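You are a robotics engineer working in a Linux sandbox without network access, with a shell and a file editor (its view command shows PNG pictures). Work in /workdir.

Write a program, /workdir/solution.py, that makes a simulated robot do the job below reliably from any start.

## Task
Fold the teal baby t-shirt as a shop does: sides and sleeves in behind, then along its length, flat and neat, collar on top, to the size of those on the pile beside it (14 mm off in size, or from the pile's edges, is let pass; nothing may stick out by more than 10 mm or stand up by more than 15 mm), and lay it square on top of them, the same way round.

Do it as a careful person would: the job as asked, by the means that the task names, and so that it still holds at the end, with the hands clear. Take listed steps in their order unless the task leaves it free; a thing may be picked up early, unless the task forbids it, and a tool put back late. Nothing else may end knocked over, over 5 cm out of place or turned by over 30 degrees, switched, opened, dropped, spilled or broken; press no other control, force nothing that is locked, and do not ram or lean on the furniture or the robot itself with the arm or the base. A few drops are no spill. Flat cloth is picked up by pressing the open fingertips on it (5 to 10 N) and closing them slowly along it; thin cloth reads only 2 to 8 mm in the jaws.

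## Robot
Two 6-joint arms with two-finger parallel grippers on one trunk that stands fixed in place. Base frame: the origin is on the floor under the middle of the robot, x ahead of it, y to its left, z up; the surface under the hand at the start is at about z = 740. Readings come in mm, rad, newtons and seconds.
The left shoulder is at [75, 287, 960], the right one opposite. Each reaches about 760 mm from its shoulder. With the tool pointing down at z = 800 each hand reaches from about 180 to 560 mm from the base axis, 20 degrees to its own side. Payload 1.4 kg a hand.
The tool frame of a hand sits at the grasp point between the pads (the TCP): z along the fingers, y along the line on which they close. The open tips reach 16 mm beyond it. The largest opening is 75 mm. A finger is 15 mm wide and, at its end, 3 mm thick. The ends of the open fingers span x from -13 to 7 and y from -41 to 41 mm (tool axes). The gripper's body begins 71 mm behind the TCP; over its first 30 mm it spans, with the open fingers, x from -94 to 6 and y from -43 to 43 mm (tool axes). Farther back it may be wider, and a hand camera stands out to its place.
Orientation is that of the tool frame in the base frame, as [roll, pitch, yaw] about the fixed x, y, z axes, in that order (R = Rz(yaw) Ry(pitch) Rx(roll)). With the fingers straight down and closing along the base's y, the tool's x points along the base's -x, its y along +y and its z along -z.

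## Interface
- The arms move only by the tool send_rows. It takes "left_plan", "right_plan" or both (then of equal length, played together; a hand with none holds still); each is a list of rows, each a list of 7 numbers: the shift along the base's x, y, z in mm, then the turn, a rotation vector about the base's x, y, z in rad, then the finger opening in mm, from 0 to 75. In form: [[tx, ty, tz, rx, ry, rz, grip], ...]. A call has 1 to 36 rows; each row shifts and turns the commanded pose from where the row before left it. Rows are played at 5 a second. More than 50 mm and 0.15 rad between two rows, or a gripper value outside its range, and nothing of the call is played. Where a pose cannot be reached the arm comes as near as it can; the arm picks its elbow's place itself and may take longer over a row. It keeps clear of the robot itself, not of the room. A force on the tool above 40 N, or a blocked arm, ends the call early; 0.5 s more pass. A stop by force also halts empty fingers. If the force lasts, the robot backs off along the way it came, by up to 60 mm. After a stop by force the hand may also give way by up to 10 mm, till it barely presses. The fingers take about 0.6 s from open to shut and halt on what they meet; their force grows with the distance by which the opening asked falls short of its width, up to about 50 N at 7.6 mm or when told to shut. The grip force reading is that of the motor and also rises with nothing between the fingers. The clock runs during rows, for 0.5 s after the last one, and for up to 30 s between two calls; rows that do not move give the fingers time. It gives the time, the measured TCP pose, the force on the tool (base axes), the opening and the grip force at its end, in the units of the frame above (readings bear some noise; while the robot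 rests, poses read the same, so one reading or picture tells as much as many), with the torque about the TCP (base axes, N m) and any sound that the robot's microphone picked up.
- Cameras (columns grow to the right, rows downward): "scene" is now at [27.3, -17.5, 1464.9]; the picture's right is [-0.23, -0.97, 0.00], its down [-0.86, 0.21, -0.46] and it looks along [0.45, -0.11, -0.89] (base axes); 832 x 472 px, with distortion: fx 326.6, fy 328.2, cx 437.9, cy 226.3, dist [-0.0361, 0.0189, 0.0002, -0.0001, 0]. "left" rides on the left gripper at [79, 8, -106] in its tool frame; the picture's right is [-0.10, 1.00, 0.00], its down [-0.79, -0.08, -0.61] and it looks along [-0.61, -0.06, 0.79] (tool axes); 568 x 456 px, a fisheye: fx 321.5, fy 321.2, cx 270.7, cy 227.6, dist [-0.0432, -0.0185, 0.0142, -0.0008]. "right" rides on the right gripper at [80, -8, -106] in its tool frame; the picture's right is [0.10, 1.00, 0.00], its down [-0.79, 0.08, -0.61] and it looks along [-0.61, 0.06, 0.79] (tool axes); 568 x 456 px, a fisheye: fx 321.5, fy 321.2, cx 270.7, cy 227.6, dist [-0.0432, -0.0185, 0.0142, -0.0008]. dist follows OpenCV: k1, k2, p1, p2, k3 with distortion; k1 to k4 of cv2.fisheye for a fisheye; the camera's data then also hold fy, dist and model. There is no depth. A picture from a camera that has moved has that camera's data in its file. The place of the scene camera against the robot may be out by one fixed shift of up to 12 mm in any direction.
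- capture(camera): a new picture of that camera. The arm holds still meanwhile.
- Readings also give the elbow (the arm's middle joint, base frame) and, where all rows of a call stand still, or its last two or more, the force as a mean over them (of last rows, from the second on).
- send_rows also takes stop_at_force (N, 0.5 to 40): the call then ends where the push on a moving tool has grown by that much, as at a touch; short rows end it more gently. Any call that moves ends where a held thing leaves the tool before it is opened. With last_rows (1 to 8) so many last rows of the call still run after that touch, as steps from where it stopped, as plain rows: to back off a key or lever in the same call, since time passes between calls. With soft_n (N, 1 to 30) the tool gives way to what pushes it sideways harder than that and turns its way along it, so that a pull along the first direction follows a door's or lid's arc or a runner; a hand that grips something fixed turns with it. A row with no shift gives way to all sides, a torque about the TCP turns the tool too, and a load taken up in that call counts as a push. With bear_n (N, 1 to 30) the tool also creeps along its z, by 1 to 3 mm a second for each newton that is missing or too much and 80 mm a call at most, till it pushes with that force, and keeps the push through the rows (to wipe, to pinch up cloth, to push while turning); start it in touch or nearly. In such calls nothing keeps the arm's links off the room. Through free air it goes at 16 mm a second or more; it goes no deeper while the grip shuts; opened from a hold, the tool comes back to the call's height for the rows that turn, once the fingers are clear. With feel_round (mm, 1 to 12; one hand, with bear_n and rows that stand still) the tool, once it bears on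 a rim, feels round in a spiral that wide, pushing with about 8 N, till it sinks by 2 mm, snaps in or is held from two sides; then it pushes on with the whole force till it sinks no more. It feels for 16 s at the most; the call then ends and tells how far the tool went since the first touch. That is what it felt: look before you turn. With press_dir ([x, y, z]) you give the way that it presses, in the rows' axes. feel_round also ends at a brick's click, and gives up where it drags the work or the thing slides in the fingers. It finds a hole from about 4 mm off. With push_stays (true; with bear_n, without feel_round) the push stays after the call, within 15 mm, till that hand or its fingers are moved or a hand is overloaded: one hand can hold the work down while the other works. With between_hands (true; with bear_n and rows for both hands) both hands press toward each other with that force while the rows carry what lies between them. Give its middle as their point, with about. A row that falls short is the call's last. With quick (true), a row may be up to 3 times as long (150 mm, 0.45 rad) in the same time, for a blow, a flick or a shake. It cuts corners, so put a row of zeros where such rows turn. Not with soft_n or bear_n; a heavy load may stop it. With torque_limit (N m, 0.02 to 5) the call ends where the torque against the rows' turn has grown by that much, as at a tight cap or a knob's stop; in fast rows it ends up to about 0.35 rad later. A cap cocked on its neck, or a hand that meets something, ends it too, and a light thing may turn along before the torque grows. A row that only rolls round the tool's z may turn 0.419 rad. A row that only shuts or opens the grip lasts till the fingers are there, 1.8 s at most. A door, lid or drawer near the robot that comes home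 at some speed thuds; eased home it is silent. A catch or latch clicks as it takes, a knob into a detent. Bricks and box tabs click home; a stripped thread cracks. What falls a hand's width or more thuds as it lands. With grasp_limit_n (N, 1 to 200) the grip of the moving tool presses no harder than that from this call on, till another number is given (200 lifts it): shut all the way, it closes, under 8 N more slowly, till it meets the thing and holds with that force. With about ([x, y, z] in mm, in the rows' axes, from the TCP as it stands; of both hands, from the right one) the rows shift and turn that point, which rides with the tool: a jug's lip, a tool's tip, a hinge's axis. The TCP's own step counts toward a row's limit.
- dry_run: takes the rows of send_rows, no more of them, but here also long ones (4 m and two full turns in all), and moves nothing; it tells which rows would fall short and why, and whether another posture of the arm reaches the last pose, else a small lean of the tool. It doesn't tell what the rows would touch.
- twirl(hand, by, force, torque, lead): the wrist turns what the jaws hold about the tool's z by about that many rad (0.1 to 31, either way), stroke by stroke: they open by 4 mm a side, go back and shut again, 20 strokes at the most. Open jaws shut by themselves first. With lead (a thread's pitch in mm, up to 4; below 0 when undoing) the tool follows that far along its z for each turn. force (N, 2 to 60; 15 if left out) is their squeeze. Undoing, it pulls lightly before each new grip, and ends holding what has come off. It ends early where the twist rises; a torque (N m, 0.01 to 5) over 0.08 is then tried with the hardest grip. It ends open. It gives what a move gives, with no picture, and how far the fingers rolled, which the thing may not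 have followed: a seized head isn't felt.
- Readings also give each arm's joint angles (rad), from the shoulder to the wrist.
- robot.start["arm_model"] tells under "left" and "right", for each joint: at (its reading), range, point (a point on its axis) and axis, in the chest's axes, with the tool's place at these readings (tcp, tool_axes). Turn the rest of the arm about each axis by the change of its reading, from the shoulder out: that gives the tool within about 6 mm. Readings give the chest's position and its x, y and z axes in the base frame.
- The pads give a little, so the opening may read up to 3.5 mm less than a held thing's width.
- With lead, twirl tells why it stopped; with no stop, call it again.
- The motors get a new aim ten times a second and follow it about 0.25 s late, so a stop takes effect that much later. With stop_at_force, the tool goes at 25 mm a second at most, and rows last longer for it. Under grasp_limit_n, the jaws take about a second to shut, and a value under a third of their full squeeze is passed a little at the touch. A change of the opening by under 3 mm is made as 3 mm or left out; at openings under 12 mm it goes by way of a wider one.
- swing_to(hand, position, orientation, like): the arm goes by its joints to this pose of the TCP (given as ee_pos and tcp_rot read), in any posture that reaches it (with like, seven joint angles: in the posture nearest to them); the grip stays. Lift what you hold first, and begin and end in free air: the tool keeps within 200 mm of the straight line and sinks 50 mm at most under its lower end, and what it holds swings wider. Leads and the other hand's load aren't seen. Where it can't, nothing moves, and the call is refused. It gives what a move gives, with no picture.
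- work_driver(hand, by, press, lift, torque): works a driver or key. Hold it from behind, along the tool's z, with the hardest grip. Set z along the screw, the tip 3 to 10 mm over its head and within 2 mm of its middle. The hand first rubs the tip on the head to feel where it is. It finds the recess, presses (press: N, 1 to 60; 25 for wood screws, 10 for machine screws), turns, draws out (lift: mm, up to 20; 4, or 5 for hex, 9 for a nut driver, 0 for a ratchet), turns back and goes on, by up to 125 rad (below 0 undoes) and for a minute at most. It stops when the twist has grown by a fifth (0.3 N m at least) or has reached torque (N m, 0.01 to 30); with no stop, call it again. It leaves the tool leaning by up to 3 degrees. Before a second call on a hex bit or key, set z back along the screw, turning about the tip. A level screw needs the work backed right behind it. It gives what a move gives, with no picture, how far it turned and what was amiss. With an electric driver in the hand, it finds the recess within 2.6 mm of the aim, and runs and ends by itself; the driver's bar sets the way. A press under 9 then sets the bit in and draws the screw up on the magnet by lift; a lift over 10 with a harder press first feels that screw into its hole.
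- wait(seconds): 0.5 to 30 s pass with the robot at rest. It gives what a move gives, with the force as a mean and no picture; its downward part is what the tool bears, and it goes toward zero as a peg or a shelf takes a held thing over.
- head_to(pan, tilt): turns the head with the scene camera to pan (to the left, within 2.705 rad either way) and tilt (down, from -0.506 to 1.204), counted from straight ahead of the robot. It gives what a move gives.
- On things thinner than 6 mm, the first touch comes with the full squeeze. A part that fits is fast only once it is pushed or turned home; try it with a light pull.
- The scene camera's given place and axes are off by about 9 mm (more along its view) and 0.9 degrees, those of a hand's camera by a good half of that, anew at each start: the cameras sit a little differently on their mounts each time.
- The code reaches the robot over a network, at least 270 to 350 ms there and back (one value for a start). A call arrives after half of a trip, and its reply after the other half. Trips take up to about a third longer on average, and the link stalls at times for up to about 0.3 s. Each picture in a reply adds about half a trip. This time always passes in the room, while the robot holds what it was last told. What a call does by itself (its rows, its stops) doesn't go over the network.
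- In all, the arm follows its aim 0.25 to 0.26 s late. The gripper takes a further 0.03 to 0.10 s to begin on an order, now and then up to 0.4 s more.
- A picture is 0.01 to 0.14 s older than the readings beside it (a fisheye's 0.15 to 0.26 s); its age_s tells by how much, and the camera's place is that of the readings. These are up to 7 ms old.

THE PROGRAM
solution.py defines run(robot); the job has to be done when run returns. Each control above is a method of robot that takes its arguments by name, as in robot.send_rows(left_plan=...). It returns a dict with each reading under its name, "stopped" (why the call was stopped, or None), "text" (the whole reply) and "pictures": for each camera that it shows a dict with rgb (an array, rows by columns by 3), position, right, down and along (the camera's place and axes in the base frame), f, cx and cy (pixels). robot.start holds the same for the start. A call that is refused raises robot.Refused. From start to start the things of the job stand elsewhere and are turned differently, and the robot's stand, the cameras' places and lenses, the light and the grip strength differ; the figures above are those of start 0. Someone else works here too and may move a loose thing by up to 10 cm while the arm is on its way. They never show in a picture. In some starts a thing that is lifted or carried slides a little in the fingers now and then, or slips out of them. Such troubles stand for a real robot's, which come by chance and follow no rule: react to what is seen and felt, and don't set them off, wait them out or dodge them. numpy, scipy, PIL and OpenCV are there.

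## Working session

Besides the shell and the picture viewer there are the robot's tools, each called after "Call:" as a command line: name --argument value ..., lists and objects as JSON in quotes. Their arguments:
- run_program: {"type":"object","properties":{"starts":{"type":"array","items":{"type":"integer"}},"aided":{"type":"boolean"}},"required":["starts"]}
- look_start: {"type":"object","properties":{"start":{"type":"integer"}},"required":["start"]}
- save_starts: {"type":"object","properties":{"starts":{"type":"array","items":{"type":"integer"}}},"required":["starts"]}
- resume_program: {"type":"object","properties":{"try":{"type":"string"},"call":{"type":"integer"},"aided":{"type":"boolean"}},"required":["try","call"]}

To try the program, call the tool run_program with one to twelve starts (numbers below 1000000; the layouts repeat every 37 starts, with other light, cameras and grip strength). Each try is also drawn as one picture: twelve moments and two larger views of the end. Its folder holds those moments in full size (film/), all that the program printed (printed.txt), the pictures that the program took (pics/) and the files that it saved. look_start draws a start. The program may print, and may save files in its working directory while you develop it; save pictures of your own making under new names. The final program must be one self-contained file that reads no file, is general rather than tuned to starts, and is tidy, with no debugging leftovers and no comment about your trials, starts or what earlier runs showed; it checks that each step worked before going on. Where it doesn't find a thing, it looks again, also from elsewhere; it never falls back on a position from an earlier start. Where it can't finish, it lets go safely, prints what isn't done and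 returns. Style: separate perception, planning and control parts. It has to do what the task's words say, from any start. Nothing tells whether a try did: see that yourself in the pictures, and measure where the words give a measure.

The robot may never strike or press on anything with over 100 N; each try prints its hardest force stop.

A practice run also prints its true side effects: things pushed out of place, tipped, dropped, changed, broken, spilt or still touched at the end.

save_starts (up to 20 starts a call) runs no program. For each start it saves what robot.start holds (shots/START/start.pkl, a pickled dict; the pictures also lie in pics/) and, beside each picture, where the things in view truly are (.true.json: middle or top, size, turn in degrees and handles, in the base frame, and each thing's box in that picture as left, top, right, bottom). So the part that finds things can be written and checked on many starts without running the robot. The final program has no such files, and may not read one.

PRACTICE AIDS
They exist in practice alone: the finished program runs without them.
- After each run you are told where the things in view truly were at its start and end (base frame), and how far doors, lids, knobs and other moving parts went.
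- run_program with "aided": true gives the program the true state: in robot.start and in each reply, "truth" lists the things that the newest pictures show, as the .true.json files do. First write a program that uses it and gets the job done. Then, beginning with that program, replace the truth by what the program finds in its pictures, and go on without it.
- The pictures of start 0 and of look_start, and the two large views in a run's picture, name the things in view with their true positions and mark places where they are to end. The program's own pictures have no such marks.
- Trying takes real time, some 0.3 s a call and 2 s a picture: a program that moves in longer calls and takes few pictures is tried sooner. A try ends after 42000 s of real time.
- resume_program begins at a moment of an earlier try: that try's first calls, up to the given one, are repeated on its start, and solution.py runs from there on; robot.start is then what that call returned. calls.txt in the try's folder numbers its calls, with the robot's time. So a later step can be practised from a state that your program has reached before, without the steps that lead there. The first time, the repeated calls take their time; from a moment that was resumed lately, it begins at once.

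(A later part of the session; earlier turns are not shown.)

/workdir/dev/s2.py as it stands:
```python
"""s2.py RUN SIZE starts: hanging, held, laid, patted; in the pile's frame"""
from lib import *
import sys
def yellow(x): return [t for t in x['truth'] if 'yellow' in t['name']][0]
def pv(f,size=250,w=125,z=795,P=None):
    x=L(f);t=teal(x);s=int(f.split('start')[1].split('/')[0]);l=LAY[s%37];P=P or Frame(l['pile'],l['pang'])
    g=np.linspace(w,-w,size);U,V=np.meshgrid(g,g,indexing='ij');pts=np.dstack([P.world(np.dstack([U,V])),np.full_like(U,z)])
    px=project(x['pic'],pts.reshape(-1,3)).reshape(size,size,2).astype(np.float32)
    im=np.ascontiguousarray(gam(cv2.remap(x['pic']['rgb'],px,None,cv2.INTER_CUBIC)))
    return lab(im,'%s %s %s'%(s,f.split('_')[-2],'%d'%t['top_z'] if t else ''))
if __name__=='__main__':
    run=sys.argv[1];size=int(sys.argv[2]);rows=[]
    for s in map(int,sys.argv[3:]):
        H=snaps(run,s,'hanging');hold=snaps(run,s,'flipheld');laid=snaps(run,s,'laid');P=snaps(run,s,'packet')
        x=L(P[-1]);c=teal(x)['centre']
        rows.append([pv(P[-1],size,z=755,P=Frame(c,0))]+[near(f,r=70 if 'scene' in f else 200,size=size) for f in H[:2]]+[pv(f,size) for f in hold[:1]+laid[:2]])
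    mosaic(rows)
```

```bash
cd /workdir/dev; cat a_geom.py b_see.py
```

```text
"""Folds a baby t-shirt as a shop does and lays it on the pile beside it.

The shirt lies face down with its collar away from the robot. The hands first look at it to learn where they really
are. They fold in one side, then the other, and bring the hem over to the collar. Two fingertips turn this packet round;
both hands turn it face up, take it by its sides and lay it on the pile, and one pats it flat.
Lengths are in mm, angles in rad.
"""
import time  # DEV
from collections import namedtuple
from copy import copy

import cv2
import numpy as np
from scipy.ndimage import gaussian_filter1d, map_coordinates, minimum_filter1d
from scipy.optimize import least_squares
from scipy.spatial.transform import Rotation
from scipy.stats import theilslopes

# ---------------------------------------------------------------------------------------------------- geometry

HANDS = ("left", "right")
SIDE = {"left": 1.0, "right": -1.0}
UP = np.array([0.0, 0.0, 1.0])
TABLE_Z = 740.0
PILE_TOP = 40.0
TIP = np.array([2.0, 0.0, 16.0])
DEG = np.pi / 180
FINGERS_DOWN = np.diag([-1.0, 1.0, -1.0])


class Trouble(Exception):
    """The job cannot go on."""


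class Again(Trouble):
    """A step did not work, but may be begun anew."""


class NoHold(Again):
    """The jaws have not got, or not kept, all the cloth that they should."""


def other(hand):
    return "right" if hand == "left" else "left"


def unit(v):
    return np.asarray(v, float) / np.maximum(np.linalg.norm(v, axis=-1, keepdims=True), 1e-9)


def dot(a, b):
    return (a * b).sum(-1, keepdims=True)


def level(xy):
    return np.array([xy[0], xy[1], 0.0])


def heading(angle):
    return np.array([np.cos(angle), np.sin(angle)])


def wrapped(angle):
    return (angle + np.pi) % (2 * np.pi) - np.pi


def closing_line(angles):
    return heading(angles[0] + np.pi / 2)


def at_height(xy, height):
    return np.array([xy[0], xy[1], TABLE_Z + height])


def tool_axes(angles):
    """angles: yaw, lean, tilt. Fingers down, leant forward about the closing line, tilted left, then turned."""
    turns = np.asarray(angles, float)[..., [1, 2, 0]] * [-1, 1, 1]
    return Rotation.from_euler("yxz", turns).as_matrix() @ FINGERS_DOWN


def tool_angles(axes):
    return Rotation.from_matrix(axes @ FINGERS_DOWN).as_euler("yxz")[[2, 0, 1]] * [1, -1, 1]


def turn_between(a, b):
    return Rotation.from_matrix(b @ a.T).as_rotvec()


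class Frame:
    """A place and heading on the table: u runs toward the collar, v to the left."""

    def __init__(self, origin, angle):
        self.origin, self.angle = np.array(origin[:2], float), float(angle)
        self.u, self.v = heading(angle), heading(angle + np.pi / 2)

    def turned(self, uv):
        uv = np.asarray(uv, float)
        return uv[..., :1] * self.u + uv[..., 1:2] * self.v

    def world(self, uv):
        return self.origin + self.turned(uv)

    def local(self, xy):
        d = np.asarray(xy, float)[..., :2] - self.origin
        return np.stack([d @ self.u, d @ self.v], -1)


class Pose:
    """The point between the fingertips, the tool's angles and the opening."""

    def __init__(self, tip, angles, grip):
        self.tip, self.angles, self.grip = np.array(tip, float), np.array(angles, float), float(grip)
        self.axes = tool_axes(self.angles)

    @property
    def tcp(self):
        return self.tip - self.axes @ TIP

    def moved(self, shift=(0, 0, 0), grip=None):
        return Pose(self.tip + shift, self.angles, self.grip if grip is None else grip)

    def toward(self, goal, share):
        return Pose(*(a + share * (b - a) for a, b in
                      ((self.tip, goal.tip), (self.angles, goal.angles), (self.grip, goal.grip))))


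SHOULDER = {"left": np.array([60.0, 300.0, 960.0]), "right": np.array([60.0, -300.0, 960.0])}
UPPER_ARM, FOREARM = 264.0, 252.3


def slope(v, out):
    return np.arctan2(v[:, 2:], dot(v, out))


def arm_chain(hand, tips, axes):
    """For many poses of the tool: the directions of the six joints' axes from the shoulder out, and a point on each."""
    x, z = axes[:, :, 0], axes[:, :, 2]
    knuckle = tips - axes @ TIP - 44 * x - 169.9 * z
    out = unit((knuckle - SHOULDER[hand]) * [1, 1, 0])
    across = np.cross(UP, out)
    link = unit(z - dot(z, across) * across)
    wrist, shoulder = knuckle - 70.4 * link, SHOULDER[hand] + 20 * out
    span = np.linalg.norm(wrist - shoulder, axis=1, keepdims=True)
    rise = slope(wrist - shoulder, out) + np.arccos(
        np.clip((UPPER_ARM ** 2 + span ** 2 - FOREARM ** 2) / (2 * UPPER_ARM * span), -1, 1))
    elbow = shoulder + UPPER_ARM * (np.cos(rise) * out + np.sin(rise) * UP)
    return (np.stack([UP + 0 * out, across, across, across, np.cross(across, link), z], 1),
            np.stack([shoulder - 20 * out, shoulder, elbow, wrist, knuckle, knuckle], 1))


def turned_joints(hand, tips, axes, turns):
    """The poses that the tool takes if every joint turns on by so much."""
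    directions, points = arm_chain(hand, tips, axes)
    steps = Rotation.from_rotvec((directions * turns[:, None]).reshape(-1, 3)).as_matrix().reshape(-1, 6, 3, 3)
    for k in reversed(range(6)):
        tips = points[:, k] + np.einsum("nij,nj->ni", steps[:, k], tips - points[:, k])
        axes = steps[:, k] @ axes
    return tips, axes


class ArmError:
    """How an arm really stands against its readings: an offset of each joint, and a shift of the whole."""

    def __init__(self, hand, turns, shift):
        self.hand, self.turns, self.shift = hand, turns, shift

    def real(self, tips, axes):
        tips, axes = turned_joints(self.hand, tips, axes, self.turns)
        return tips + self.shift, axes

    def read(self, tips, axes):
        return turned_joints(self.hand, tips - self.shift, axes, -self.turns)


def convert(mapping, poses):
    tips, axes = mapping(np.array([p.tip for p in poses]), np.array([p.axes for p in poses]))
    return [Pose(tip, tool_angles(turned), p.grip) for tip, turned, p in zip(tips, axes, poses)]


# -------------------------------------------------------------------------------------------------- perception

def mirrored(half):
    half = np.array(half, float)
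    return np.vstack([half, half[::-1] * [1, -1]])


SHIRT = mirrored([(0, 134.5), (206, 134.5), (191, 173), (260, 216), (267, 214), (301, 158), (345.5, 56), (355, 45),
                  (344, 22), (342, 8)])
STRIP = mirrored([(0, 78), (336, 78), (346, 54), (354, 45), (345, 22)])
FOLDED = mirrored([(-90, 0), (-86, 62), (-64, 70), (-19, 78), (51, 81), (68, 74), (74, 52), (82, 44), (75, 25)])
PILE_SIZE = np.array([178.0, 163.0])
TABLE_AREA = (100, -420), (880, 650)
HEAD_POSES = (0.2, 1.05), (0.55, 1.0), (-0.2, 1.0)


class View:
    """A picture and the camera that took it."""

    def __init__(self, picture):
        self.rgb = cv2.GaussianBlur(picture["rgb"].astype(np.float32), (0, 0), 0.6)
        self.place = np.array(picture["position"], float)
        self.axes = np.array([picture[name] for name in ("right", "down", "along")], float)
        self.lens = picture

    def pixels(self, points):
        x, y, z = np.moveaxis((np.asarray(points, float) - self.place) @ self.axes.T, -1, 0)
        k = self.lens["dist"]
        if self.lens["model"] == "fisheye":
            radius = np.maximum(np.hypot(x, y), 1e-9)
            angle = np.arctan2(radius, z)
            scale = angle * np.polyval([k[3], k[2], k[1], k[0], 1], angle ** 2) / radius
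            u, v = x * scale, y * scale
        else:
            a, b = x / np.maximum(z, 1.0), y / np.maximum(z, 1.0)
            square = a * a + b * b
            scale = np.polyval([k[4], k[1], k[0], 1], square)
            u = a * scale + 2 * k[2] * a * b + k[3] * (square + 2 * a * a)
            v = b * scale + 2 * k[3] * a * b + k[2] * (square + 2 * b * b)
        return np.stack([self.lens["cx"] + self.lens["f"] * u, self.lens["cy"] + self.lens["fy"] * v], -1)

    def fingertip_offset(self, pose):
        """A hand camera sits a little off its stated place: the fingertips in its picture tell how far, or None."""
        def seen(points):
            return self.pixels(pose.tcp + np.array(points, float) @ pose.axes.T)

        stencil = np.zeros(self.rgb.shape[:2], np.float32)
        for margin, weight in ((3.0, -1.0), (0.0, 1.0)):
            for side in (1, -1):
                wedge = [(6, -margin, 11 + 2 * margin), (6, 2.5 + margin, 11 + 2 * margin),
                         (6, 10 + margin, -11), (-2, -margin, -8)]
                corners = seen([(x, side * (pose.grip / 2 + y), z) for x, y, z in wedge])
                cv2.fillPoly(stencil, [np.round(corners * 16).astype(np.int32)], weight, shift=4)
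        left, top, wide, tall = cv2.boundingRect((stencil != 0).astype(np.uint8))
        slack = 26
        window = self.rgb[top - slack:top + tall + slack, left - slack:left + wide + slack]
        plain = ~is_teal(window)
        dark = plain & (window[..., 0] < np.percentile(window[..., 0][plain], [10, 90]).mean())
        score = cv2.matchTemplate(dark.astype(np.float32), stencil[top:top + tall, left:left + wide], cv2.TM_CCORR)
        _, best, _, shift = cv2.minMaxLoc(cv2.GaussianBlur(score, (0, 0), 1.0))
        if best < 0.45 * (stencil > 0).sum():
            return None
        return (slack - np.array(shift)) * np.linalg.norm(pose.tip - self.place) / self.lens["f"]


def tealness(rgb):
    return (rgb[..., 1] - rgb[..., 0]) / (rgb[..., 1] + rgb[..., 0] + 8)


def warmth(rgb):
    return (rgb[..., 0] - rgb[..., 2]) / (rgb[..., 0] + rgb[..., 2] + 8)


def is_teal(rgb):
    return (tealness(rgb) > 0.1) & (warmth(rgb) < -0.05)


def is_yellow(rgb):
    green = (2 * rgb[..., 1] - rgb[..., 0] - rgb[..., 2]) / (rgb.sum(-1) + 12)
    return (green > 0.055) & (warmth(rgb) > 0.2)


class Patch:
    """A coloured thing seen from above: the outline of its largest piece, and the points and outward normals of
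    all its rim that is its own and not that of an arm in front of it."""

    def __init__(self, outline, points, normals):
        self.outline, self.points, self.normals = outline, points, normals
        self.centre = centroid(outline)

    def rim(self, keep=slice(None)):
        return self.points[keep], self.normals[keep]

    def box(self, angle):
        """The frame of the smallest box around it, headed as near to this angle as may be."""
        middle, _, degrees = cv2.minAreaRect(self.outline.astype(np.float32))
        return Frame(middle, angle + wrapped(4 * (degrees * DEG - angle)) / 4)

    def crease(self, frame, side):
        """How far one side's edge lies from the shirt's middle, near the hem and near the shoulder (nan if hidden)."""
        u, v = (frame.local(self.points) * [1, SIDE[side]]).T
        on_edge = (SIDE[side] * self.normals @ frame.v > 0.9) & (v > 40)
        stretches = [v[on_edge & (low < u) & (u < high)] for low, high in ((8, 100), (235, 325))]
        return np.array([np.median(found) if len(found) > 10 else np.nan for found in stretches])


def outward(outline):
    return unit(np.roll(outline, -4, 0) - np.roll(outline, 4, 0))[:, ::-1] * [-1, 1]


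def centroid(polygon):
    moments = cv2.moments(polygon.astype(np.float32))
    return np.array([moments["m10"], moments["m01"]]) / moments["m00"]


class TopView:
    """The level plane at one height, redrawn from a view at a pixel a millimetre."""

    def __init__(self, view, low, high, height):
        self.low = np.round(low)
        x, y = np.meshgrid(np.arange(self.low[0], high[0]), np.arange(self.low[1], high[1]))
        where = view.pixels(np.dstack([x, y, np.full_like(x, TABLE_Z + height)])).astype(np.float32)
        self.rgb = cv2.remap(view.rgb, where, None, cv2.INTER_LINEAR)

    def colour(self, points):
        where = (np.asarray(points) - self.low).astype(np.float32)
        return cv2.remap(self.rgb, where.reshape(1, -1, 2), None, cv2.INTER_LINEAR).reshape(where.shape[:-1] + (3,))

    def patch(self, is_colour):
        mask = cv2.morphologyEx(is_colour(self.rgb).astype(np.uint8), cv2.MORPH_OPEN, np.ones((3, 3), np.uint8))
        contours = cv2.findContours(mask, cv2.RETR_EXTERNAL, cv2.CHAIN_APPROX_NONE)[0]
        pieces = []
        for contour in sorted(contours, key=cv2.contourArea, reverse=True):
            if cv2.contourArea(contour) > (300 if pieces else 1500):
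                points = gaussian_filter1d(contour[:, 0] + self.low, 1.5, axis=0, mode="wrap")
                normals = outward(points)
                pieces.append((points + 0.5 * normals, normals))
        if not pieces:
            return None
        points, normals = map(np.vstack, zip(*pieces))
        beyond = self.colour(points + 5.5 * normals)
        wood = ((warmth(beyond) > max(0.55 * np.percentile(warmth(beyond), 80), 0.08))
                & (beyond[:, 0] > 0.5 * np.percentile(beyond[:, 0], 80)))
        own = minimum_filter1d(wood, 7, mode="wrap")
        return Patch(pieces[0][0], points[own], normals[own])


Fit = namedtuple("Fit", "frame share scale")


def distance_map(shape):
    """A function that tells how far points lie outside a polygon."""
    low = np.floor(shape.min(0)) - 100
    inside = np.zeros((2 * np.ptp(shape, axis=0) + 400).astype(int)[::-1], np.uint8)
    cv2.fillPoly(inside, [np.round((shape - low) * 32).astype(np.int32)], 1, shift=4)
    depth = cv2.distanceTransform(1 - inside, cv2.DIST_L2, 5) - cv2.distanceTransform(inside, cv2.DIST_L2, 5)
    depth = cv2.GaussianBlur(depth.astype(float) / 2, (0, 0), 1.5)
    return lambda uv, order=1: map_coordinates(depth, np.moveaxis(2 * (uv - low), -1, 0)[::-1], order=order, mode="nearest")


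def match(shape, rim, guess, reach, turn, scale=0.0):
    """The frame in which a polygon best fits a rim, near a guess, and the share of the rim that then fits."""
    if len(rim[0]) < 30:
        return Fit(guess, 0.0, 1.0)
    outside = distance_map(shape)
    every = max(len(rim[0]) // 120, 1)
    points, normals = rim[0][::every], rim[1][::every]
    probes = guess.local(np.vstack([points + 3 * normals, points - 3 * normals]))
    wanted, pivot = np.repeat([3.0, -3.0], len(points)), probes.mean(0)

    def misfit(x, order):
        x = np.atleast_2d(x)[:, None]
        d = (probes - pivot) * (1 + x[..., 3:4])
        cos, sin = np.cos(x[..., 2]), np.sin(x[..., 2])
        turned = np.stack([cos * d[..., 0] - sin * d[..., 1], sin * d[..., 0] + cos * d[..., 1]], -1)
        return outside(pivot + x[..., :2] + turned, order) - wanted

    steps = np.arange(-(reach // 5), reach // 5 + 1) * 5.0
    turns = np.arange(-(turn // 0.07), turn // 0.07 + 1) * 0.07
    tries = np.stack(np.meshgrid(steps, steps, turns, [0.0]), -1).reshape(-1, 4)
    doubt = np.array([reach, reach, turn, max(scale, 1e-5)]) / 4
    costs = np.minimum(misfit(tries, 0) ** 2, 64).mean(1) + 0.1 * ((tries / doubt) ** 2).sum(1)
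    x = least_squares(lambda x: np.append(misfit(x, 1)[0], x / doubt), tries[np.argmin(costs)],
                      bounds=(-5 * doubt, 5 * doubt), loss="soft_l1", f_scale=2.0, x_scale=doubt, max_nfev=25).x
    frame = Frame((0, 0), guess.angle - x[2])
    frame.origin = guess.world(pivot) - frame.world(pivot + x[:2])
    return Fit(frame, float((abs(misfit(x, 1)) < 4).mean()), 1 + x[3])


def table_edges(top, middle):
    """The table's far and right edges: where the wood's colour ends, beyond the things that lie on it."""
    wood = np.where(is_teal(top.rgb) | is_yellow(top.rgb), np.nan, warmth(top.rgb))
    column, row = np.round(middle - top.low).astype(int)

    def drop(lines):
        profile = np.ma.median(np.ma.masked_invalid(lines), axis=0).filled(np.nanmedian(lines))
        return int(np.argmin(gaussian_filter1d(profile, 4, order=1)))

    far = column + drop(wood[max(row - 150, 0):row + 300:6, column:])
    right = row - drop(wood[row::-1, max(far - 260, 0):far - 20:6].T)
    return top.low[0] + far, top.low[1] + right


Sighting = namedtuple("Sighting", "camera view pose")  # pose: as the hand that bears the camera reads it

# How far things may be off: an arm's joints, and a camera's place and axes (along and about its own axes).
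JOINT_DOUBT = np.array([0.6, 0.7, 1.0, 3.5, 2.5, 2.5]) * DEG
MOUNT_DOUBT = {"scene": np.array([10, 10, 12, DEG, DEG, DEG]),
               **dict.fromkeys(HANDS, np.array([4, 4, 6, 0.5 * DEG, 0.5 * DEG, 0.4 * DEG]))}


class Calibration:
    """Where the arms and the cameras really are. It is made from 36 numbers, each in units of its doubt."""

    def __init__(self, x=np.zeros(36)):
        self.mounts = {camera: doubt * x[6 * k:6 * k + 6] for k, (camera, doubt) in enumerate(MOUNT_DOUBT.items())}
        self.errors = {}
        for hand, y in zip(HANDS, x[18:].reshape(2, 9)):
            # An arm reads its place best with the fingers down, straight ahead of its shoulder; there it only sags.
            ahead, turns = SHOULDER[hand] + [405, 0, -100], JOINT_DOUBT * y[:6]
            astray = turned_joints(hand, ahead[None], FINGERS_DOWN[None], turns)[0][0] - ahead
            self.errors[hand] = ArmError(hand, turns, [3, 0, -4] + 2.5 * y[6:] - astray)

    def cameras(self, camera, sightings):
        """The real places and axes of one camera in some of its pictures."""
        places, axes = np.array([s.view.place for s in sightings]), np.array([s.view.axes for s in sightings])
        places = places + self.mounts[camera][:3] @ axes
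        axes = Rotation.from_rotvec(-self.mounts[camera][3:]).as_matrix() @ axes
        if camera not in HANDS:
            return places, axes
        tips, tools = np.array([s.pose.tip for s in sightings]), np.array([s.pose.axes for s in sightings])
        real_tips, real_tools = self.errors[camera].real(tips, tools)
        turns = real_tools @ tools.swapaxes(1, 2)
        return real_tips + np.einsum("nij,nj->ni", turns, places - tips), axes @ turns.swapaxes(1, 2)

    def view(self, sighting):
        view = copy(sighting.view)
        (view.place,), (view.axes,) = self.cameras(sighting.camera, [sighting])
        return view


def rim_rays(view, centre):
    """The lines of sight to the flat shirt's rim in the camera's axes, and how much each is to be trusted."""
    patch = TopView(view, centre - 340, centre + 340, 2).patch(is_teal)
    points = np.array([at_height(xy, 2) for xy in patch.points[::6]] if patch else []).reshape(-1, 3)
    pixels = view.pixels(points)
    rays = points[((pixels > 6) & (pixels < np.array(view.rgb.shape[1::-1]) - 7)).all(1)] - view.place
    return unit(rays) @ view.axes.T, 1 / (1 + (rays ** 2).sum(1) / abs(rays[:, 2]) / 250)


def fingertip_misfit(calibration, hand, sightings, offsets):
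    """A hand camera's mount must agree with where it sees the fingertips."""
    if not offsets:
        return np.zeros(2)
    tip = sightings[0].view.axes @ (sightings[0].pose.tip - sightings[0].view.place)
    shift = calibration.mounts[hand][:3] + np.cross(calibration.mounts[hand][3:], tip)
    return (shift[:2] - tip[:2] / tip[2] * shift[2] - np.median(offsets, 0)) / 0.7


def calibrate(sightings, guess):
    """The calibration under which all pictures show the flat shirt in one place, and the share of its rim that fits."""
    groups = {camera: [s for s in sightings if s.camera == camera] for camera in MOUNT_DOUBT}
    rims = {camera: [rim_rays(s.view, guess.world([175, 0])) for s in group] for camera, group in groups.items()}
    weights = np.concatenate([weight for rim in rims.values() for _, weight in rim])
    offsets = {h: [o for o in (s.view.fingertip_offset(s.pose) for s in groups[h]) if o is not None] for h in HANDS}
    outside = distance_map(SHIRT)

    def unpack(x):
        return Calibration(x[3:]), Frame(guess.origin + 20 * x[:2], guess.angle + 2 * DEG * x[2])

    def misfit(calibration, frame):
        points = []
        for camera, group in groups.items():
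            for place, axes, (rays, _) in zip(*calibration.cameras(camera, group), rims[camera]):
                rays = rays @ axes
                points.append(place + rays * (TABLE_Z + 2 - place[2]) / rays[:, 2:])
        return outside(frame.local(np.vstack(points)))

    def residuals(x, blur):
        calibration, frame = unpack(x)
        off = misfit(calibration, frame) * weights / blur
        return np.concatenate([x, np.sign(off) * np.sqrt(np.log1p(off ** 2))]
                              + [fingertip_misfit(calibration, h, groups[h], offsets[h]) for h in HANDS])

    x = np.zeros(39)
    for blur in (12, 4, 1):
        x = least_squares(residuals, x, args=(blur,), max_nfev=15, ftol=1e-3).x
    return Calibration(x[3:]), float((abs(misfit(*unpack(x))) < 4).mean())


class Eyes:
    """Takes the pictures and finds the shirt and the pile in them."""

    def __init__(self, robot):
        self.robot, self.calibration, self.last_seen = robot, Calibration(), {}
        robot.head_to(pan=HEAD_POSES[0][0], tilt=HEAD_POSES[0][1])

    def sighting(self, camera, pose=None):
        return Sighting(camera, View(DBG.snap(self.robot, camera)["pictures"][camera]), pose)  # DEV
        return Sighting(camera, View(self.robot.capture(camera=camera)["pictures"][camera]), pose)

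    def glance(self, is_colour, height):
        """The scene picture, and the patch of this colour in it if there is one."""
        view = self.calibration.view(self.sighting("scene"))
        return view, TopView(view, *TABLE_AREA, height).patch(is_colour)

    def find(self, is_colour, height, name):
        """Like a glance, but the head turns elsewhere if the thing isn't there."""
        for pan, tilt in HEAD_POSES[1:] + HEAD_POSES[:1]:
            view, patch = self.glance(is_colour, height)
            if patch:
                self.last_seen[is_colour] = patch.outline, height
                return view, patch
            self.robot.head_to(pan=pan, tilt=tilt)
        raise Trouble(f"the {name} is not to be seen")

    def has_moved(self, is_colour):
        """Whether what the arms leave in sight of a thing's rim is off from where it was last seen."""
        outline, height = self.last_seen[is_colour]
        patch = self.glance(is_colour, height)[1]
        if not patch or len(patch.points) < 100:
            return False
        DBG.p('unmoved', round(100 * (abs(distance_map(outline)(patch.points)) < 7).mean()), len(patch.points))  # DEV
        return (abs(distance_map(outline)(patch.points)) < 7).mean() < 0.6

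    def shirt(self, height):
        return self.find(is_teal, height, "teal shirt")[1]

    def flat_shirt(self):
        """The frame of the shirt as it lies open, and the table's edges."""
        view, patch = self.find(is_teal, 2, "teal shirt")
        fit = match(SHIRT, patch.rim(), Frame(patch.centre - centroid(SHIRT), 0), 30, 0.6, 0.2)
        if fit.share < 0.7:
            raise Trouble("the shirt does not lie flat and open")
        return fit.frame, table_edges(TopView(view, *TABLE_AREA, 0), patch.centre)

    def packet(self, support, angle, shape=None):
        """The folded shirt's frame and outline. It is thick, most of all at its fold: where its rim faces the camera,
        that is seen near its foot, elsewhere near its top. shape: its known outline, in case some of it is hidden."""
        view, patch = self.find(is_teal, support + 8, "teal shirt")
        rough = patch.box(angle)

        def corrected(points, normals):
            rays = (points - view.place[:2]) / (view.place[2] - TABLE_Z - support)
            rise = np.interp(rough.local(points)[:, :1], (-80, 80), (18, 4))
            return points - rays * rise * (dot(normals, rays) > 0)

        patch.outline = corrected(patch.outline, outward(patch.outline))
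        frame = patch.box(angle)
        if shape is not None and len(patch.points) < 0.9 * len(patch.outline):
            return match(shape, (corrected(*patch.rim()), patch.normals), Frame(frame.origin, angle), 40, 0.2).frame, shape
        return frame, frame.local(patch.outline)

    def held_on_pile(self, pile, hold, depth):
        """How the shirt lies in the pile's frame while a hand holds it, so deep in from its left edge.
        That is told by the edges that face the camera, and by the hand."""
        outline = pile.local(self.shirt(PILE_TOP + 8).outline)
        u, v = (outline - centroid(outline)).T
        near, right = outline[(u < 0) & (abs(v) < 45)], outline[(v < 0) & (abs(u + 10) < 50)]
        turn = np.arctan(theilslopes(*right.T[::-1])[0] - theilslopes(*near.T)[0]) / 2 + 2 * DEG
        u, v = Frame((0, 0), turn).local(outline).T
        left = Frame((0, 0), turn).local(pile.local(hold))[1] + depth - 4
        middle = np.percentile(u, [4, 99]).mean(), (np.percentile(v, 6) + left) / 2
        return Frame(Frame((0, 0), turn).world(middle), turn)

    def pile(self):
        outline = self.find(is_yellow, PILE_TOP - 8, "pile")[1].outline
        return match(FOLDED, (outline, outward(outline)), Frame(centroid(outline), 0), 10, 0.8).frame


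def place_shape(shape, patch, angle):
    """Fits a shape to a patch that is seen whole, wherever it lies."""
    return match(shape, patch.rim(), Frame(patch.centre - Frame((0, 0), angle).world(centroid(shape)), angle), 25, 0.3)
```

```bash
cd /workdir/dev; cat show.py s5.py s7.py s9.py r1.sh lg.sh; export OMP_NUM_THREADS=1; python3 s5.py 034 215 30 42 53 63 47 41
```

```text
"""show.py RUN PATTERN [starts] : mosaics of snapshots"""
import sys,glob
from cam import *
def snaps(run,s,pat): return sorted(glob.glob(f'/workdir/runs/{run}_start{s}/snap_*{pat}*.pkl'))
def L(f): return pickle.load(open(f,'rb'))
def teal(x):
    for t in x.get('truth') or []:
        if 'teal' in t['name']: return t
def gam(im,g=.75): return (255*(im/255.)**g).astype(np.uint8)
def lab(im,t):
    im=np.ascontiguousarray(im);cv2.putText(im,t,(3,14),0,.5,(255,255,255),1,cv2.LINE_AA);return im
def top(f,w=300,h=420,res=1.2,c=None,z=745):
    x=L(f);c=c if c is not None else teal(x)['centre']
    return lab(gam(ortho(x['pic'],z,c[0]-h/2-10,c[0]+h/2-10,c[1]-w/2,c[1]+w/2,res)),f.split('start',1)[1].replace('/snap','')[:-10])
def hand(f,crop=(90,400,110,470),s=1):
    im=L(f)['pic']['rgb'][::-1,::-1][crop[0]:crop[1],crop[2]:crop[3]]
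    return lab(gam(cv2.resize(im,None,fx=s,fy=s,interpolation=cv2.INTER_AREA)),f.split('start',1)[1].replace('/snap','')[:-4])
def mosaic(rows,name='/workdir/dev/m.png'):
    H=[max(i.shape[0] for i in r) for r in rows if r];rows=[r for r in rows if r];W=max(sum(i.shape[1] for i in r) for r in rows)
    M=np.zeros((sum(H),W,3),np.uint8);y=0
    for r,h in zip(rows,H):
        x=0
        for i in r: M[y:y+i.shape[0],x:x+i.shape[1]]=i;x+=i.shape[1]
        y+=h
    save(name,M)
def near(f,c=None,r=80,size=256):
    x=L(f);t=teal(x);c=np.array(c if c is not None else t['centre'],float);px=project(x['pic'],c[None])[0].astype(int)
    im=np.pad(x['pic']['rgb'],((r,r),(r,r),(0,0)))[px[1]:px[1]+2*r,px[0]:px[0]+2*r]
    if 'scene' not in f: im=im[::-1,::-1]
    return lab(gam(cv2.resize(im,(size,size),interpolation=cv2.INTER_CUBIC)),f.split('start',1)[1].replace('/snap','')[:-4]+(' %d'%t['top_z'] if t else ''))
"""s5.py RUN SIZE starts: beside, first held, last held, laid, patted"""
from s4 import *
run=sys.argv[1];size=int(sys.argv[2]);rows=[]
for s in map(int,sys.argv[3:]):
    hold=[f for f in snaps(run,s,'flipheld') if 'scene' in f];laid=snaps(run,s,'laid');sl=snaps(run,s,'slid')
    x=L(sl[-1]);c=teal(x)['centre'];P=pframe(x)
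    rows.append([pv(sl[-1],size,120,755,Frame(c,P.angle))]+[ov(f,size) for f in [hold[0],hold[-1],laid[0],laid[-1]]])
    for f in (hold[0],laid[-1]): print(s,nums(f))
mosaic(rows)
"""s7.py TAG SIZE RUN:START...: top views of one stage"""
from s4 import *
tag=sys.argv[1];size=int(sys.argv[2]);ims=[]
for a in sys.argv[3:]:
    run,s=a.split(':')
    for s in ([int(s)] if s!='*' else sorted(int(d.split('start')[1]) for d in glob.glob(f'/workdir/runs/{run}_start*') if os.path.isdir(d))):
        f=[f for f in snaps(run,s,tag) if 'scene' in f]
        if not f: continue
        x=L(f[0]);t=teal(x)
        if t: c=t['centre']
        else: c=TopView(View(x['pic']),*TABLE_AREA,8).patch(is_teal).centre
        ims.append(pv(f[0],size,125,752,Frame(c,0)))
n=1500//size
mosaic([ims[k:k+n] for k in range(0,len(ims),n)])
from s4 import *
ims=[]
for a in sys.argv[2:]:
    s=int(a);f=snaps(sys.argv[1],s,'side')
    if f: ims.append(near(f[0],r=75,size=370))
    print(s,[teal(L(g))['top_z'] for g in snaps(sys.argv[1],s,'laid')])
mosaic([ims[k:k+4] for k in range(0,len(ims),4)])
#!/bin/bash
for d in $(ls -d ../runs/$1_start* | sort -t t -k3 -n); do [ -d $d ] || continue; s=${d##*start}; echo -n "$s($((s%37))): "; sed -n '/^PILE/,$p' $d/log.txt | grep -E "ROLL|ASTRAY|PINCH|LIFTED|HOLDING|LAID|FINAL|AGAIN|GIVE" | sed -E 's/\. /  /g; s/\.\]/]/g; s/ +/ /g; s/\[ /[/g; s/ \]/]/g; s/ yaw .*//; s/PINCH left/P/' | tr '\n' ';' | sed -E 's/^(ASTRAY[^;]*;)*(ASTRAY[^;]*;ROLL)/\2/' | sed 's/HOLDING/H/g;s/ASTRAY/A/g' | cut -c1-420; echo; done
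#!/bin/bash
# lg.sh RUN START [pattern]
grep -E "${3:-HELD|FOLDED|PINCH|PACKET|PILE|SHOVED|ROLL|LAID|RESULT|FINAL|AGAIN|GIVE UP|STOP|REACH|Error}" /workdir/runs/$1_start$2/log.txt | sed -E 's/^ +//; s/\. /  /g; s/ +/ /g' | cut -c1-${W:-150}
30 c [ -3. -16.] neck [ 77. -17.] corners [[83, -90], [83, 29], [-57, 58], [-76, -79]] top 824
30 c [-5. -9.] neck [ 76. -10.] corners [[81, -87], [54, 72], [-71, 66], [-77, -75]] top 811
42 c [-7. -8.] neck [ 78. -18.] corners [[-88, -67], [73, -87], [78, 51], [-56, 68]] top 828
42 c [-12.  -2.] neck [77. -6.] corners [[-87, -67], [68, -83], [73, 61], [-84, 69]] top 811
53 c [ -8. -21.] neck [ 73. -25.] corners [[72, -101], [65, 49], [-66, 51], [-82, -85]] top 821
53 c [-5. -9.] neck [ 81. -18.] corners [[69, -94], [75, 56], [-77, 58], [-83, -72]] top 810
63 c [-0.  2.] neck [83. -2.] corners [[-74, -70], [91, -67], [63, 102], [-58, 76]] top 826
63 c [-4.  5.] neck [83.  1.] corners [[-75, -71], [91, -65], [69, 90], [-79, 80]] top 814
47 c [-4.  0.] neck [86. -7.] corners [[-85, -64], [85, -73], [76, 70], [-64, 72]] top 827
47 c [-7.  1.] neck [85. -4.] corners [[-84, -67], [83, -70], [72, 71], [-77, 72]] top 815
41 c [ -5. -19.] neck [ 80. -26.] corners [[-87, -78], [69, -102], [75, 50], [-63, 58]] top 826
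41 c [-8. -7.] neck [ 80. -10.] corners [[-88, -71], [70, -88], [71, 67], [-78, 69]] top 810
```

View /workdir/dev/m.png

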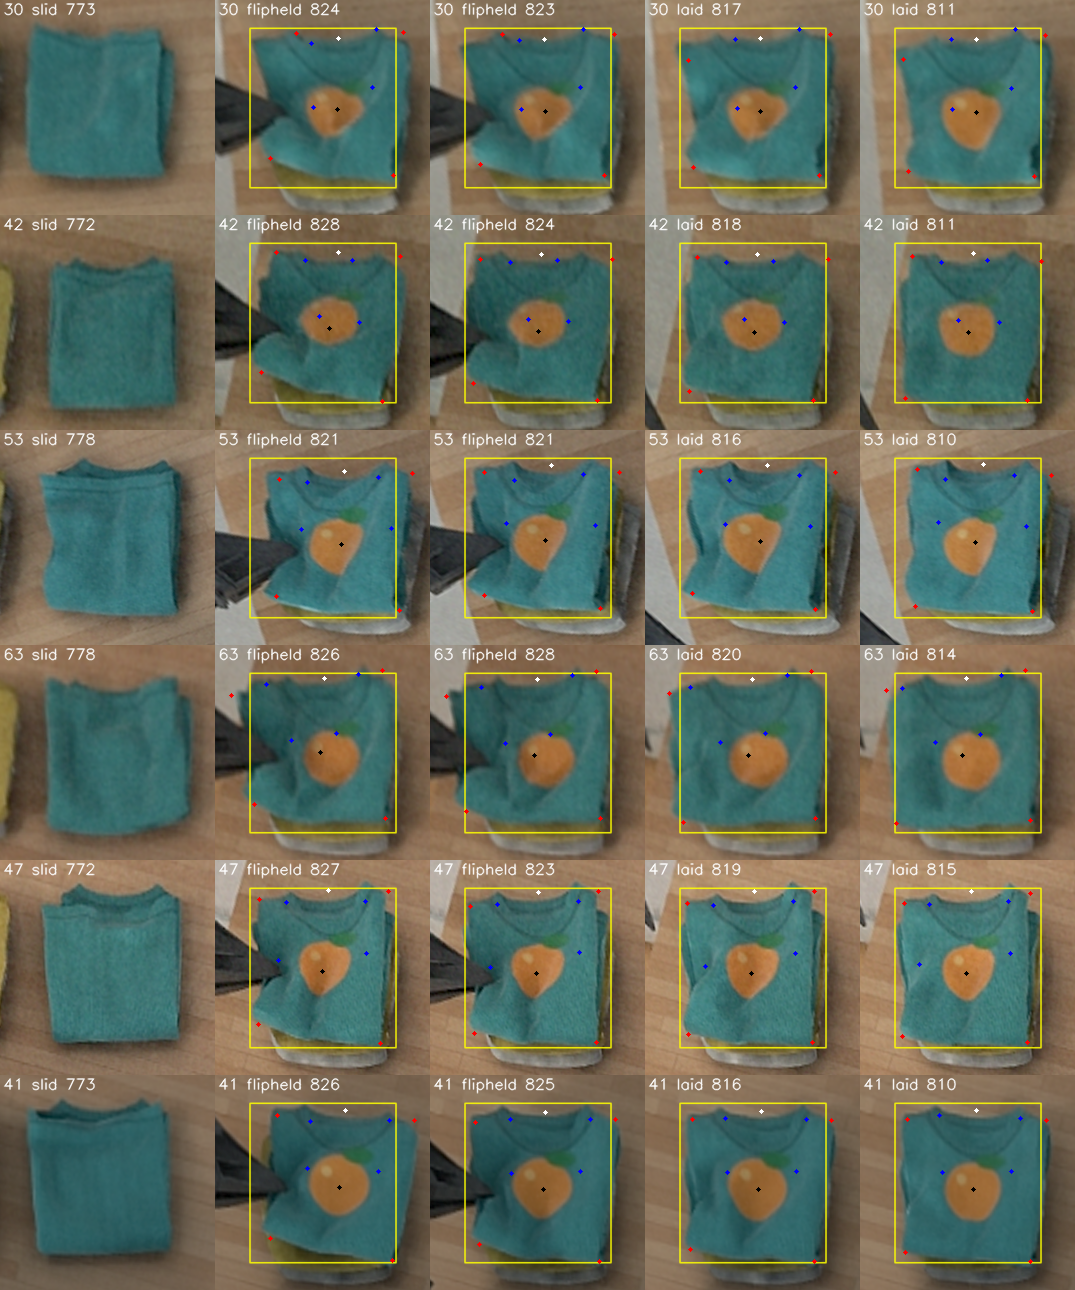

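```bash
cd /workdir/dev; for s in 46 53 41; do echo == $s; sed -n '/^PILE/,$p' ../runs/034_start$s/log.txt | grep -E "TRUE|ROLL|HOLDING|\|l tip" | sed -E 's/\. /  /g; s/ +/ /g' | cut -c1-150 | sed -n '/ROLL/,$p' | head -34; done; cat s4.py
```

```text
== 46
ROLL 21 [-4 40 29.] [ -0 51 -27.] [ 0 51 -42.] [ 1 49 -57.] 151.8
 t235.8 w3598 n14 |l tip [538 129 782] err [-0.3 -0.1 -0.5] r[-1 0 0] F [-5 4 1] op 53.6 
 TRUE hover [[513, 184, 751], 773, [591, 230, 742]] pile [413, 352, 28]
 t238.3 w3606 n5 |l tip [538 128 767] err [-0.5 -0.8 -0.1] r[-1 0 -0] F [-1 0 2] op 53.6 
 t241.7 w3631 n20 stop |l tip [537 128 752] err [-1.3 -0.8 13.2] r[-0 0 -0] F [-1 1 1] op 53.6 touch
 t245.5 w3751 n16 bear |l tip [539 150 746] err [8.9 3.5 2 ] r[ 3 -3 -0] F [ 4 -6 8] op 6.9 
 t248.3 w3858 n8 |l tip [512 182 798] err [-0.6 2.4 -9.2] r[1 0 1] F [ 4 -2 -2] op 6.7 
 TRUE roll [[500, 208, 764], 820, [582, 242, 744]] pile [413, 352, 28]
 t250.9 w3967 n7 |l tip [458 277 836] err [ -0.6 2.6 -10.4] r[1 1 1] F [ 2 -1 1] op 6.7 
 TRUE roll [[471, 260, 788], 861, [551, 295, 770]] pile [413, 352, 28]
 t253.3 w4079 n6 |l tip [410 351 859] err [-0.1 1.2 -9.9] r[0 1 1] F [ 2 -0 1] op 6.7 
 TRUE roll [[434, 314, 813], 885, [507, 353, 794]] pile [411, 353, 28]
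 t255.9 w4206 n7 |l tip [388 391 793] err [ 2.7 -0.4 0.4] r[ 0 -1 -0] F [-0 0 7] op 6.9 
 TRUE flipheld [[420, 340, 791], 822, [499, 372, 787]] pile [406, 360, 27]
HOLDING [ 6.4 -8.8] -3.7 [-12.7 48.6] 6.9
 t258.9 w4328 n7 |l tip [375 393 794] err [ 3.1 -1.1 1.4] r[-0 -2 -0] F [-2 1 6] op 6.9 
 TRUE flipheld [[411, 345, 793], 822, [489, 382, 790]] pile [405, 362, 28]
HOLDING [5.4 0.5] 0.3 [-23.8 56.7] 6.9
 t261.6 w4440 n6 |l tip [370 392 794] err [3.9 0.2 1.1] r[ 0 -2 -0] F [-1 1 8] op 6.9 
 TRUE flipheld [[408, 346, 793], 822, [485, 386, 791]] pile [406, 362, 28]
HOLDING [3.4 2.9] 2.1 [-29.4 57.7] 6.9
 t266.8 w4542 n19 |l tip [265 420 959] err [ 0.4 -0 -6.2] r[ 0 -0 0] F [-4 -2 -2] op 39.8 
 TRUE laid [[400, 355, 793], 816, [478, 394, 790]] pile [397, 371, 28]
 t270.3 w4575 n10 |l tip [423 418 792] err [-1 0.9 -4.1] r[ 0 -0 -0] F [1 1 3] op 44.9 
 t272.8 w4677 n9 bear |l tip [423 418 787] err [-0.9 0.8 -3.5] r[ 0 -0 -0] F [-1 -0 9] op 44.9 
 t274.1 w4720 n3 |l tip [423 418 831] err [-0.3 0.5 -0.2] r[ 0 -0 -0] F [-0 1 -2] op 44.9 
 t276.3 w4736 n7 |l tip [458 350 799] err [-0.5 0.1 3.2] r[ 0 -0 -0] F [ 0 -0 2] op 44.9 
 t278.8 w4816 n9 bear |l tip [457 349 785] err [-1.6 -0.6 -5.7] r[ 0 0 -0] F [ 1 -0 8] op 44.9 
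 t280.0 w4857 n3 |l tip [458 349 828] err [-0.8 -0.8 -1 ] r[ 0 0 -0] F [-0 -1 -2] op 44.9 
 t282.1 w4876 n7 |l tip [378 309 798] err [-1 1.2 2.1] r[ 1 -0 -0] F [0 0 2] op 44.9 
 t284.7 w4972 n9 bear |l tip [378 309 787] err [-1.7 1.3 -3.9] r[ 1 0 -0] F [-1 0 9] op 44.9 
 t285.9 w5003 n3 |l tip [378 309 832] err [-0.9 1.2 0.8] r[ 1 0 -0] F [ 0 1 -4] op 44.9 
 t288.1 w5028 n7 |l tip [336 378 799] err [-1.6 1.3 2.8] r[1 0 0] F [ 4 0 -1] op 44.9 
 t290.7 w5104 n9 bear |l tip [336 377 787] err [-1.3 0.4 -3.6] r[1 0 0] F [1 2 8] op 44.9 
== 53
ROLL 20 [ 0 34 30.] [ 0 42 -29.] [ 0 42 -44.] [ 3 48 -49.] 144.7
 t186.5 w2797 n13 |l tip [397 217 787] err [-0.2 -2 4.1] r[-0 -0 0] F [-0 -0 3] op 54.0 
 TRUE hover [[421, 273, 752], 778, [506, 239, 742]] pile [492, 455, -19]
 t188.9 w2804 n5 |l tip [396 217 769] err [-0.8 -1.5 2.6] r[-0 0 0] F [0 0 3] op 54.0 
 t192.1 w2812 n20 stop |l tip [396 218 757] err [-1.2 -0.3 18.7] r[ 0 -0 0] F [-0 -4 3] op 54.0 touch
 t196.0 w2895 n16 bear |l tip [414 236 747] err [10.8 -0.5 3.4] r[ 0 -3 0] F [-2 -2 11] op 6.9 
 t198.8 w3001 n8 |l tip [418 278 804] err [ 0.7 0.1 -3.9] r[0 0 0] F [-1 0 -4] op 6.5 
 TRUE roll [[427, 300, 770], 830, [508, 255, 755]] pile [492, 455, -19]
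 t201.4 w3111 n7 |l tip [456 386 842] err [ 0.2 1.1 -4.7] r[1 0 0] F [-4 -3 1] op 6.4 
 TRUE roll [[449, 368, 796], 873, [527, 347, 779]] pile [492, 455, -19]
 t203.6 w3197 n5 |l tip [482 453 863] err [ 0.9 3.2 -5.6] r[ 1 0 -0] F [-4 -5 -1] op 6.4 
 TRUE roll [[466, 417, 821], 889, [542, 397, 803]] pile [494, 460, -19]
 t206.2 w3313 n7 |l tip [500 499 792] err [ 0.4 -1.3 -0.5] r[-1 0 -0] F [2 2 2] op 6.5 
 TRUE flipheld [[481, 446, 795], 821, [557, 418, 785]] pile [495, 464, -18]
HOLDING [-3.4 -7.1] 2.7 [-12.6 46.8] 6.5
 t209.2 w3443 n7 |l tip [509 506 792] err [1.1 0.5 0 ] r[-1 0 0] F [-4 -6 4] op 6.5 
 TRUE flipheld [[489, 456, 795], 821, [566, 424, 787]] pile [495, 464, -18]
HOLDING [0.9 4.4] 1.9 [-6.1 55 ] 6.5
 t215.1 w3557 n22 |l tip [266 419 960] err [ 0.5 -0.5 -4.6] r[-0 0 -0] F [ 2 1 -1] op 40.3 
 TRUE laid [[489, 457, 795], 816, [567, 423, 786]] pile [496, 464, -18]
 t219.3 w3587 n13 |l tip [541 485 795] err [-0.4 1.3 -1.2] r[-0 0 0] F [3 1 2] op 45.2 
 t221.7 w3703 n9 bear |l tip [542 485 785] err [ 0.7 1.8 -5.7] r[ 0 -0 0] F [2 2 9] op 45.2 
 t223.0 w3751 n3 |l tip [541 484 826] err [-0.7 0.1 -3.6] r[-0 0 0] F [ 4 2 -2] op 45.2 
 t225.2 w3793 n7 |l tip [516 412 798] err [-1 0.2 1.5] r[-1 0 -0] F [-1 -1 2] op 45.2 
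 t227.6 w3913 n9 bear |l tip [516 412 784] err [-1.3 0.4 -6.8] r[-0 0 -0] F [7 1 9] op 45.2 
 t228.9 w3965 n3 |l tip [517 413 826] err [-0.6 1.4 -2.4] r[-0 0 -0] F [-5 -1 -1] op 45.2 
 t231.0 w4003 n7 |l tip [430 439 798] err [-1.9 -0.7 2.2] r[-1 0 0] F [0 1 1] op 45.2 
 t233.4 w4120 n9 bear |l tip [430 439 785] err [-2.1 -0.4 -6.2] r[-1 0 0] F [-1 -1 8] op 45.2 
 t234.7 w4169 n3 |l tip [431 439 828] err [-1.3 -0.5 -1.1] r[-1 -0 0] F [ 6 2 -2] op 45.2 
 t236.9 w4190 n7 |l tip [451 519 800] err [-1.6 1.3 3.5] r[-0 0 0] F [ 0 -0 2] op 45.2 
 t239.4 w4292 n9 bear |l tip [450 518 785] err [-3 0.9 -6.3] r[-0 0 0] F [4 3 8] op 45.2 
 t240.7 w4351 n3 |l tip [452 518 828] err [-0.4 1.1 -0.2] r[-0 0 0] F [ 1 0 -3] op 45.2 
 t242.6 w4381 n6 |l tip [485 506 799] err [-0 1.9 2.6] r[-0 0 -0] F [2 1 1] op 45.2 
 t245.1 w4498 n9 bear |l tip [485 506 786] err [-0.6 1.9 -5.2] r[ 0 0 -0] F [1 1 8] op 45.2 
== 41
ROLL 21 [ 1 20 29.] [ 0 27 -28.] [ 0 27 -42.] [ 9 10 -56.] 155.0
 t199.4 w2934 n14 |l tip [419 62 785] err [-0.6 -0.2 3.6] r[-1 0 -0] F [ 2 -2 2] op 54.3 
 TRUE hover [[403, 123, 751], 773, [490, 147, 742]] pile [350, 312, 16]
 t201.7 w2941 n5 |l tip [418 62 769] err [-1.1 -0.3 3.4] r[-1 1 -1] F [-4 4 2] op 54.3 
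 t205.7 w2959 n20 stop |l tip [419 62 756] err [-0.5 0.3 18.3] r[-0 0 -1] F [-6 5 2] op 54.0 touch
 t209.5 w3074 n16 bear |l tip [414 86 744] err [0.3 5.7 2 ] r[ 2 0 -1] F [ 3 -8 11] op 6.7 
 t212.2 w3191 n8 |l tip [401 120 805] err [-0.2 1.7 -5.1] r[ 1 -0 1] F [ 5 -4 -2] op 6.4 
 TRUE roll [[391, 148, 769], 827, [480, 168, 751]] pile [350, 312, 16]
 t214.7 w3295 n7 |l tip [368 227 844] err [-0.3 1.2 -5.8] r[0 1 1] F [ 4 0 -0] op 6.2 
 TRUE roll [[372, 210, 795], 874, [451, 237, 776]] pile [350, 312, 16]
 t217.0 w3393 n6 |l tip [345 311 865] err [ 0.5 1.6 -5.8] r[0 1 1] F [-2 -3 -0] op 6.2 
 TRUE roll [[356, 270, 821], 894, [429, 297, 797]] pile [350, 312, 16]
 t219.5 w3512 n7 |l tip [331 356 790] err [ 0 0 -3.2] r[-0 1 0] F [-0 -3 3] op 6.2 
 TRUE flipheld [[348, 298, 793], 826, [432, 314, 784]] pile [348, 318, 15]
HOLDING [-2.7 -9.5] -6.3 [-12.8 50.2] 6.2
 t222.2 w3633 n6 |l tip [326 363 790] err [ 0.7 -0.5 -2.6] r[-1 -0 0] F [ 3 3 -2] op 6.2 
 TRUE flipheld [[344, 306, 793], 824, [428, 323, 788]] pile [348, 318, 15]
HOLDING [-2.5 -0.6] -5.4 [-16.8 59 ] 6.2
 t224.8 w3752 n6 |l tip [323 363 791] err [ 1.4 -0.4 -2.1] r[-0 -0 -0] F [-1 -2 3] op 6.2 
 TRUE flipheld [[342, 309, 793], 825, [426, 330, 790]] pile [348, 318, 15]
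HOLDING [-2.6 2.1] -3.2 [-20.2 60 ] 6.2
 t229.1 w3868 n15 |l tip [266 420 960] err [ 0.9 -0.1 -4.8] r[ 0 -0 1] F [-4 -2 -3] op 39.8 
 TRUE laid [[342, 309, 793], 816, [427, 329, 786]] pile [348, 318, 15]
 t232.2 w3895 n9 |l tip [379 357 794] err [ 0.7 -0.4 -2.5] r[-0 -0 1] F [-0 1 3] op 44.8 
 t234.7 w3990 n9 bear |l tip [379 358 786] err [-0.2 0.6 -5.5] r[ 0 -0 1] F [ 0 -0 8] op 44.8 
 t235.9 w4039 n3 |l tip [378 357 830] err [-0.3 0.2 0.7] r[0 0 1] F [ 0 0 -1] op 44.8 
 t237.9 w4064 n7 |l tip [393 282 800] err [ 0.1 -0.1 3.9] r[-0 -0 0] F [-2 -0 1] op 44.8 
 t240.4 w4156 n9 bear |l tip [392 283 784] err [-0.9 -0.1 -6.6] r[-0 0 0] F [2 0 8] op 44.8 
 t241.6 w4196 n3 |l tip [393 283 829] err [0.2 0.4 0.3] r[-0 0 0] F [ 2 -1 -3] op 44.8 
 t243.7 w4216 n7 |l tip [305 265 800] err [ 0.4 -1.1 3.5] r[ 0 -0 0] F [-0 1 3] op 44.8 
 t246.1 w4326 n9 bear |l tip [305 265 785] err [ 0.1 -0.6 -5.8] r[-0 0 0] F [-2 0 9] op 44.5 
 t247.3 w4374 n3 |l tip [304 266 831] err [-0.8 -0.2 2.1] r[ 0 -0 0] F [ 1 -0 -2] op 44.8 
 t249.4 w4392 n7 |l tip [286 344 800] err [0.8 0.6 3.6] r[0 0 1] F [-1 0 2] op 44.8 
 t251.8 w4497 n9 bear |l tip [285 344 786] err [ 0.4 1 -5.5] r[0 0 1] F [1 0 6] op 44.8 
"""overlay views in the true pile frame"""
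from s2 import *
import functools
@functools.lru_cache(None)
def camshift(run,s):
    x=L(snaps(run,s,'pile')[0]);y=yellow(x)
    o=TopView(View(x['pic']),*TABLE_AREA,PILE_TOP-8).patch(is_yellow).outline
    F=match(FOLDED,(o,outward(o)),Frame(centroid(o),0),10,0.8).frame
    return F.origin-y['centre'][:2],F.angle-(y['yaw']+90)*DEG
def pframe(x):
    y=yellow(x);return Frame(y['centre'][:2],(y['yaw']+90)*DEG)
def ov(f,size=260,w=120,z=796,off=(0,0)):
    run=f.split('runs/')[1][:3];s=int(f.split('start')[1].split('/')[0]);x=L(f);t=teal(x)
    try: P=pframe(x)
    except Exception: l=LAY[s%37];P=Frame(l['pile'],l['pang'])
    P=Frame(P.world(off),P.angle)
    d,a=camshift(run,s);Q=Frame(P.origin+d,P.angle)
    im=pv(f,size,w,z,Q)
    def px(uv): uv=np.atleast_2d(uv);return np.stack([(w-uv[:,1]),(w-uv[:,0])],-1)*size/(2*w)
    cv2.polylines(im,[np.round(px([(89,81.5),(89,-81.5),(-89,-81.5),(-89,81.5)])*16).astype(np.int32)],True,(255,255,0),1,cv2.LINE_AA,4)
    if t:
        for key,c in (('corners',(255,0,0)),('own_corners',(0,0,255)),('neck',(255,255,255)),('centre',(0,0,0))):
            for q in px(P.local(np.atleast_2d(t[key])[:,:2])): cv2.circle(im,tuple(int(v) for v in q),2,c,-1)
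    return im
def nums(f):
    x=L(f);t=teal(x);P=pframe(x)
    return 'c %s neck %s corners %s top %d'%(P.local(t['centre'][:2]).round(),P.local(t['neck'][:2]).round(),str(P.local(np.array(t['corners'])[:,:2]).round().tolist()).replace('.0',''),t['top_z'])
if __name__=='__main__':
    run=sys.argv[1];size=int(sys.argv[2]);rows=[]
    for s in map(int,sys.argv[3:]):
        laid=snaps(run,s,'laid');rows.append([ov(f,size) for f in laid[:5]])
        for f in laid: print(s,nums(f))
    mosaic(rows)
```

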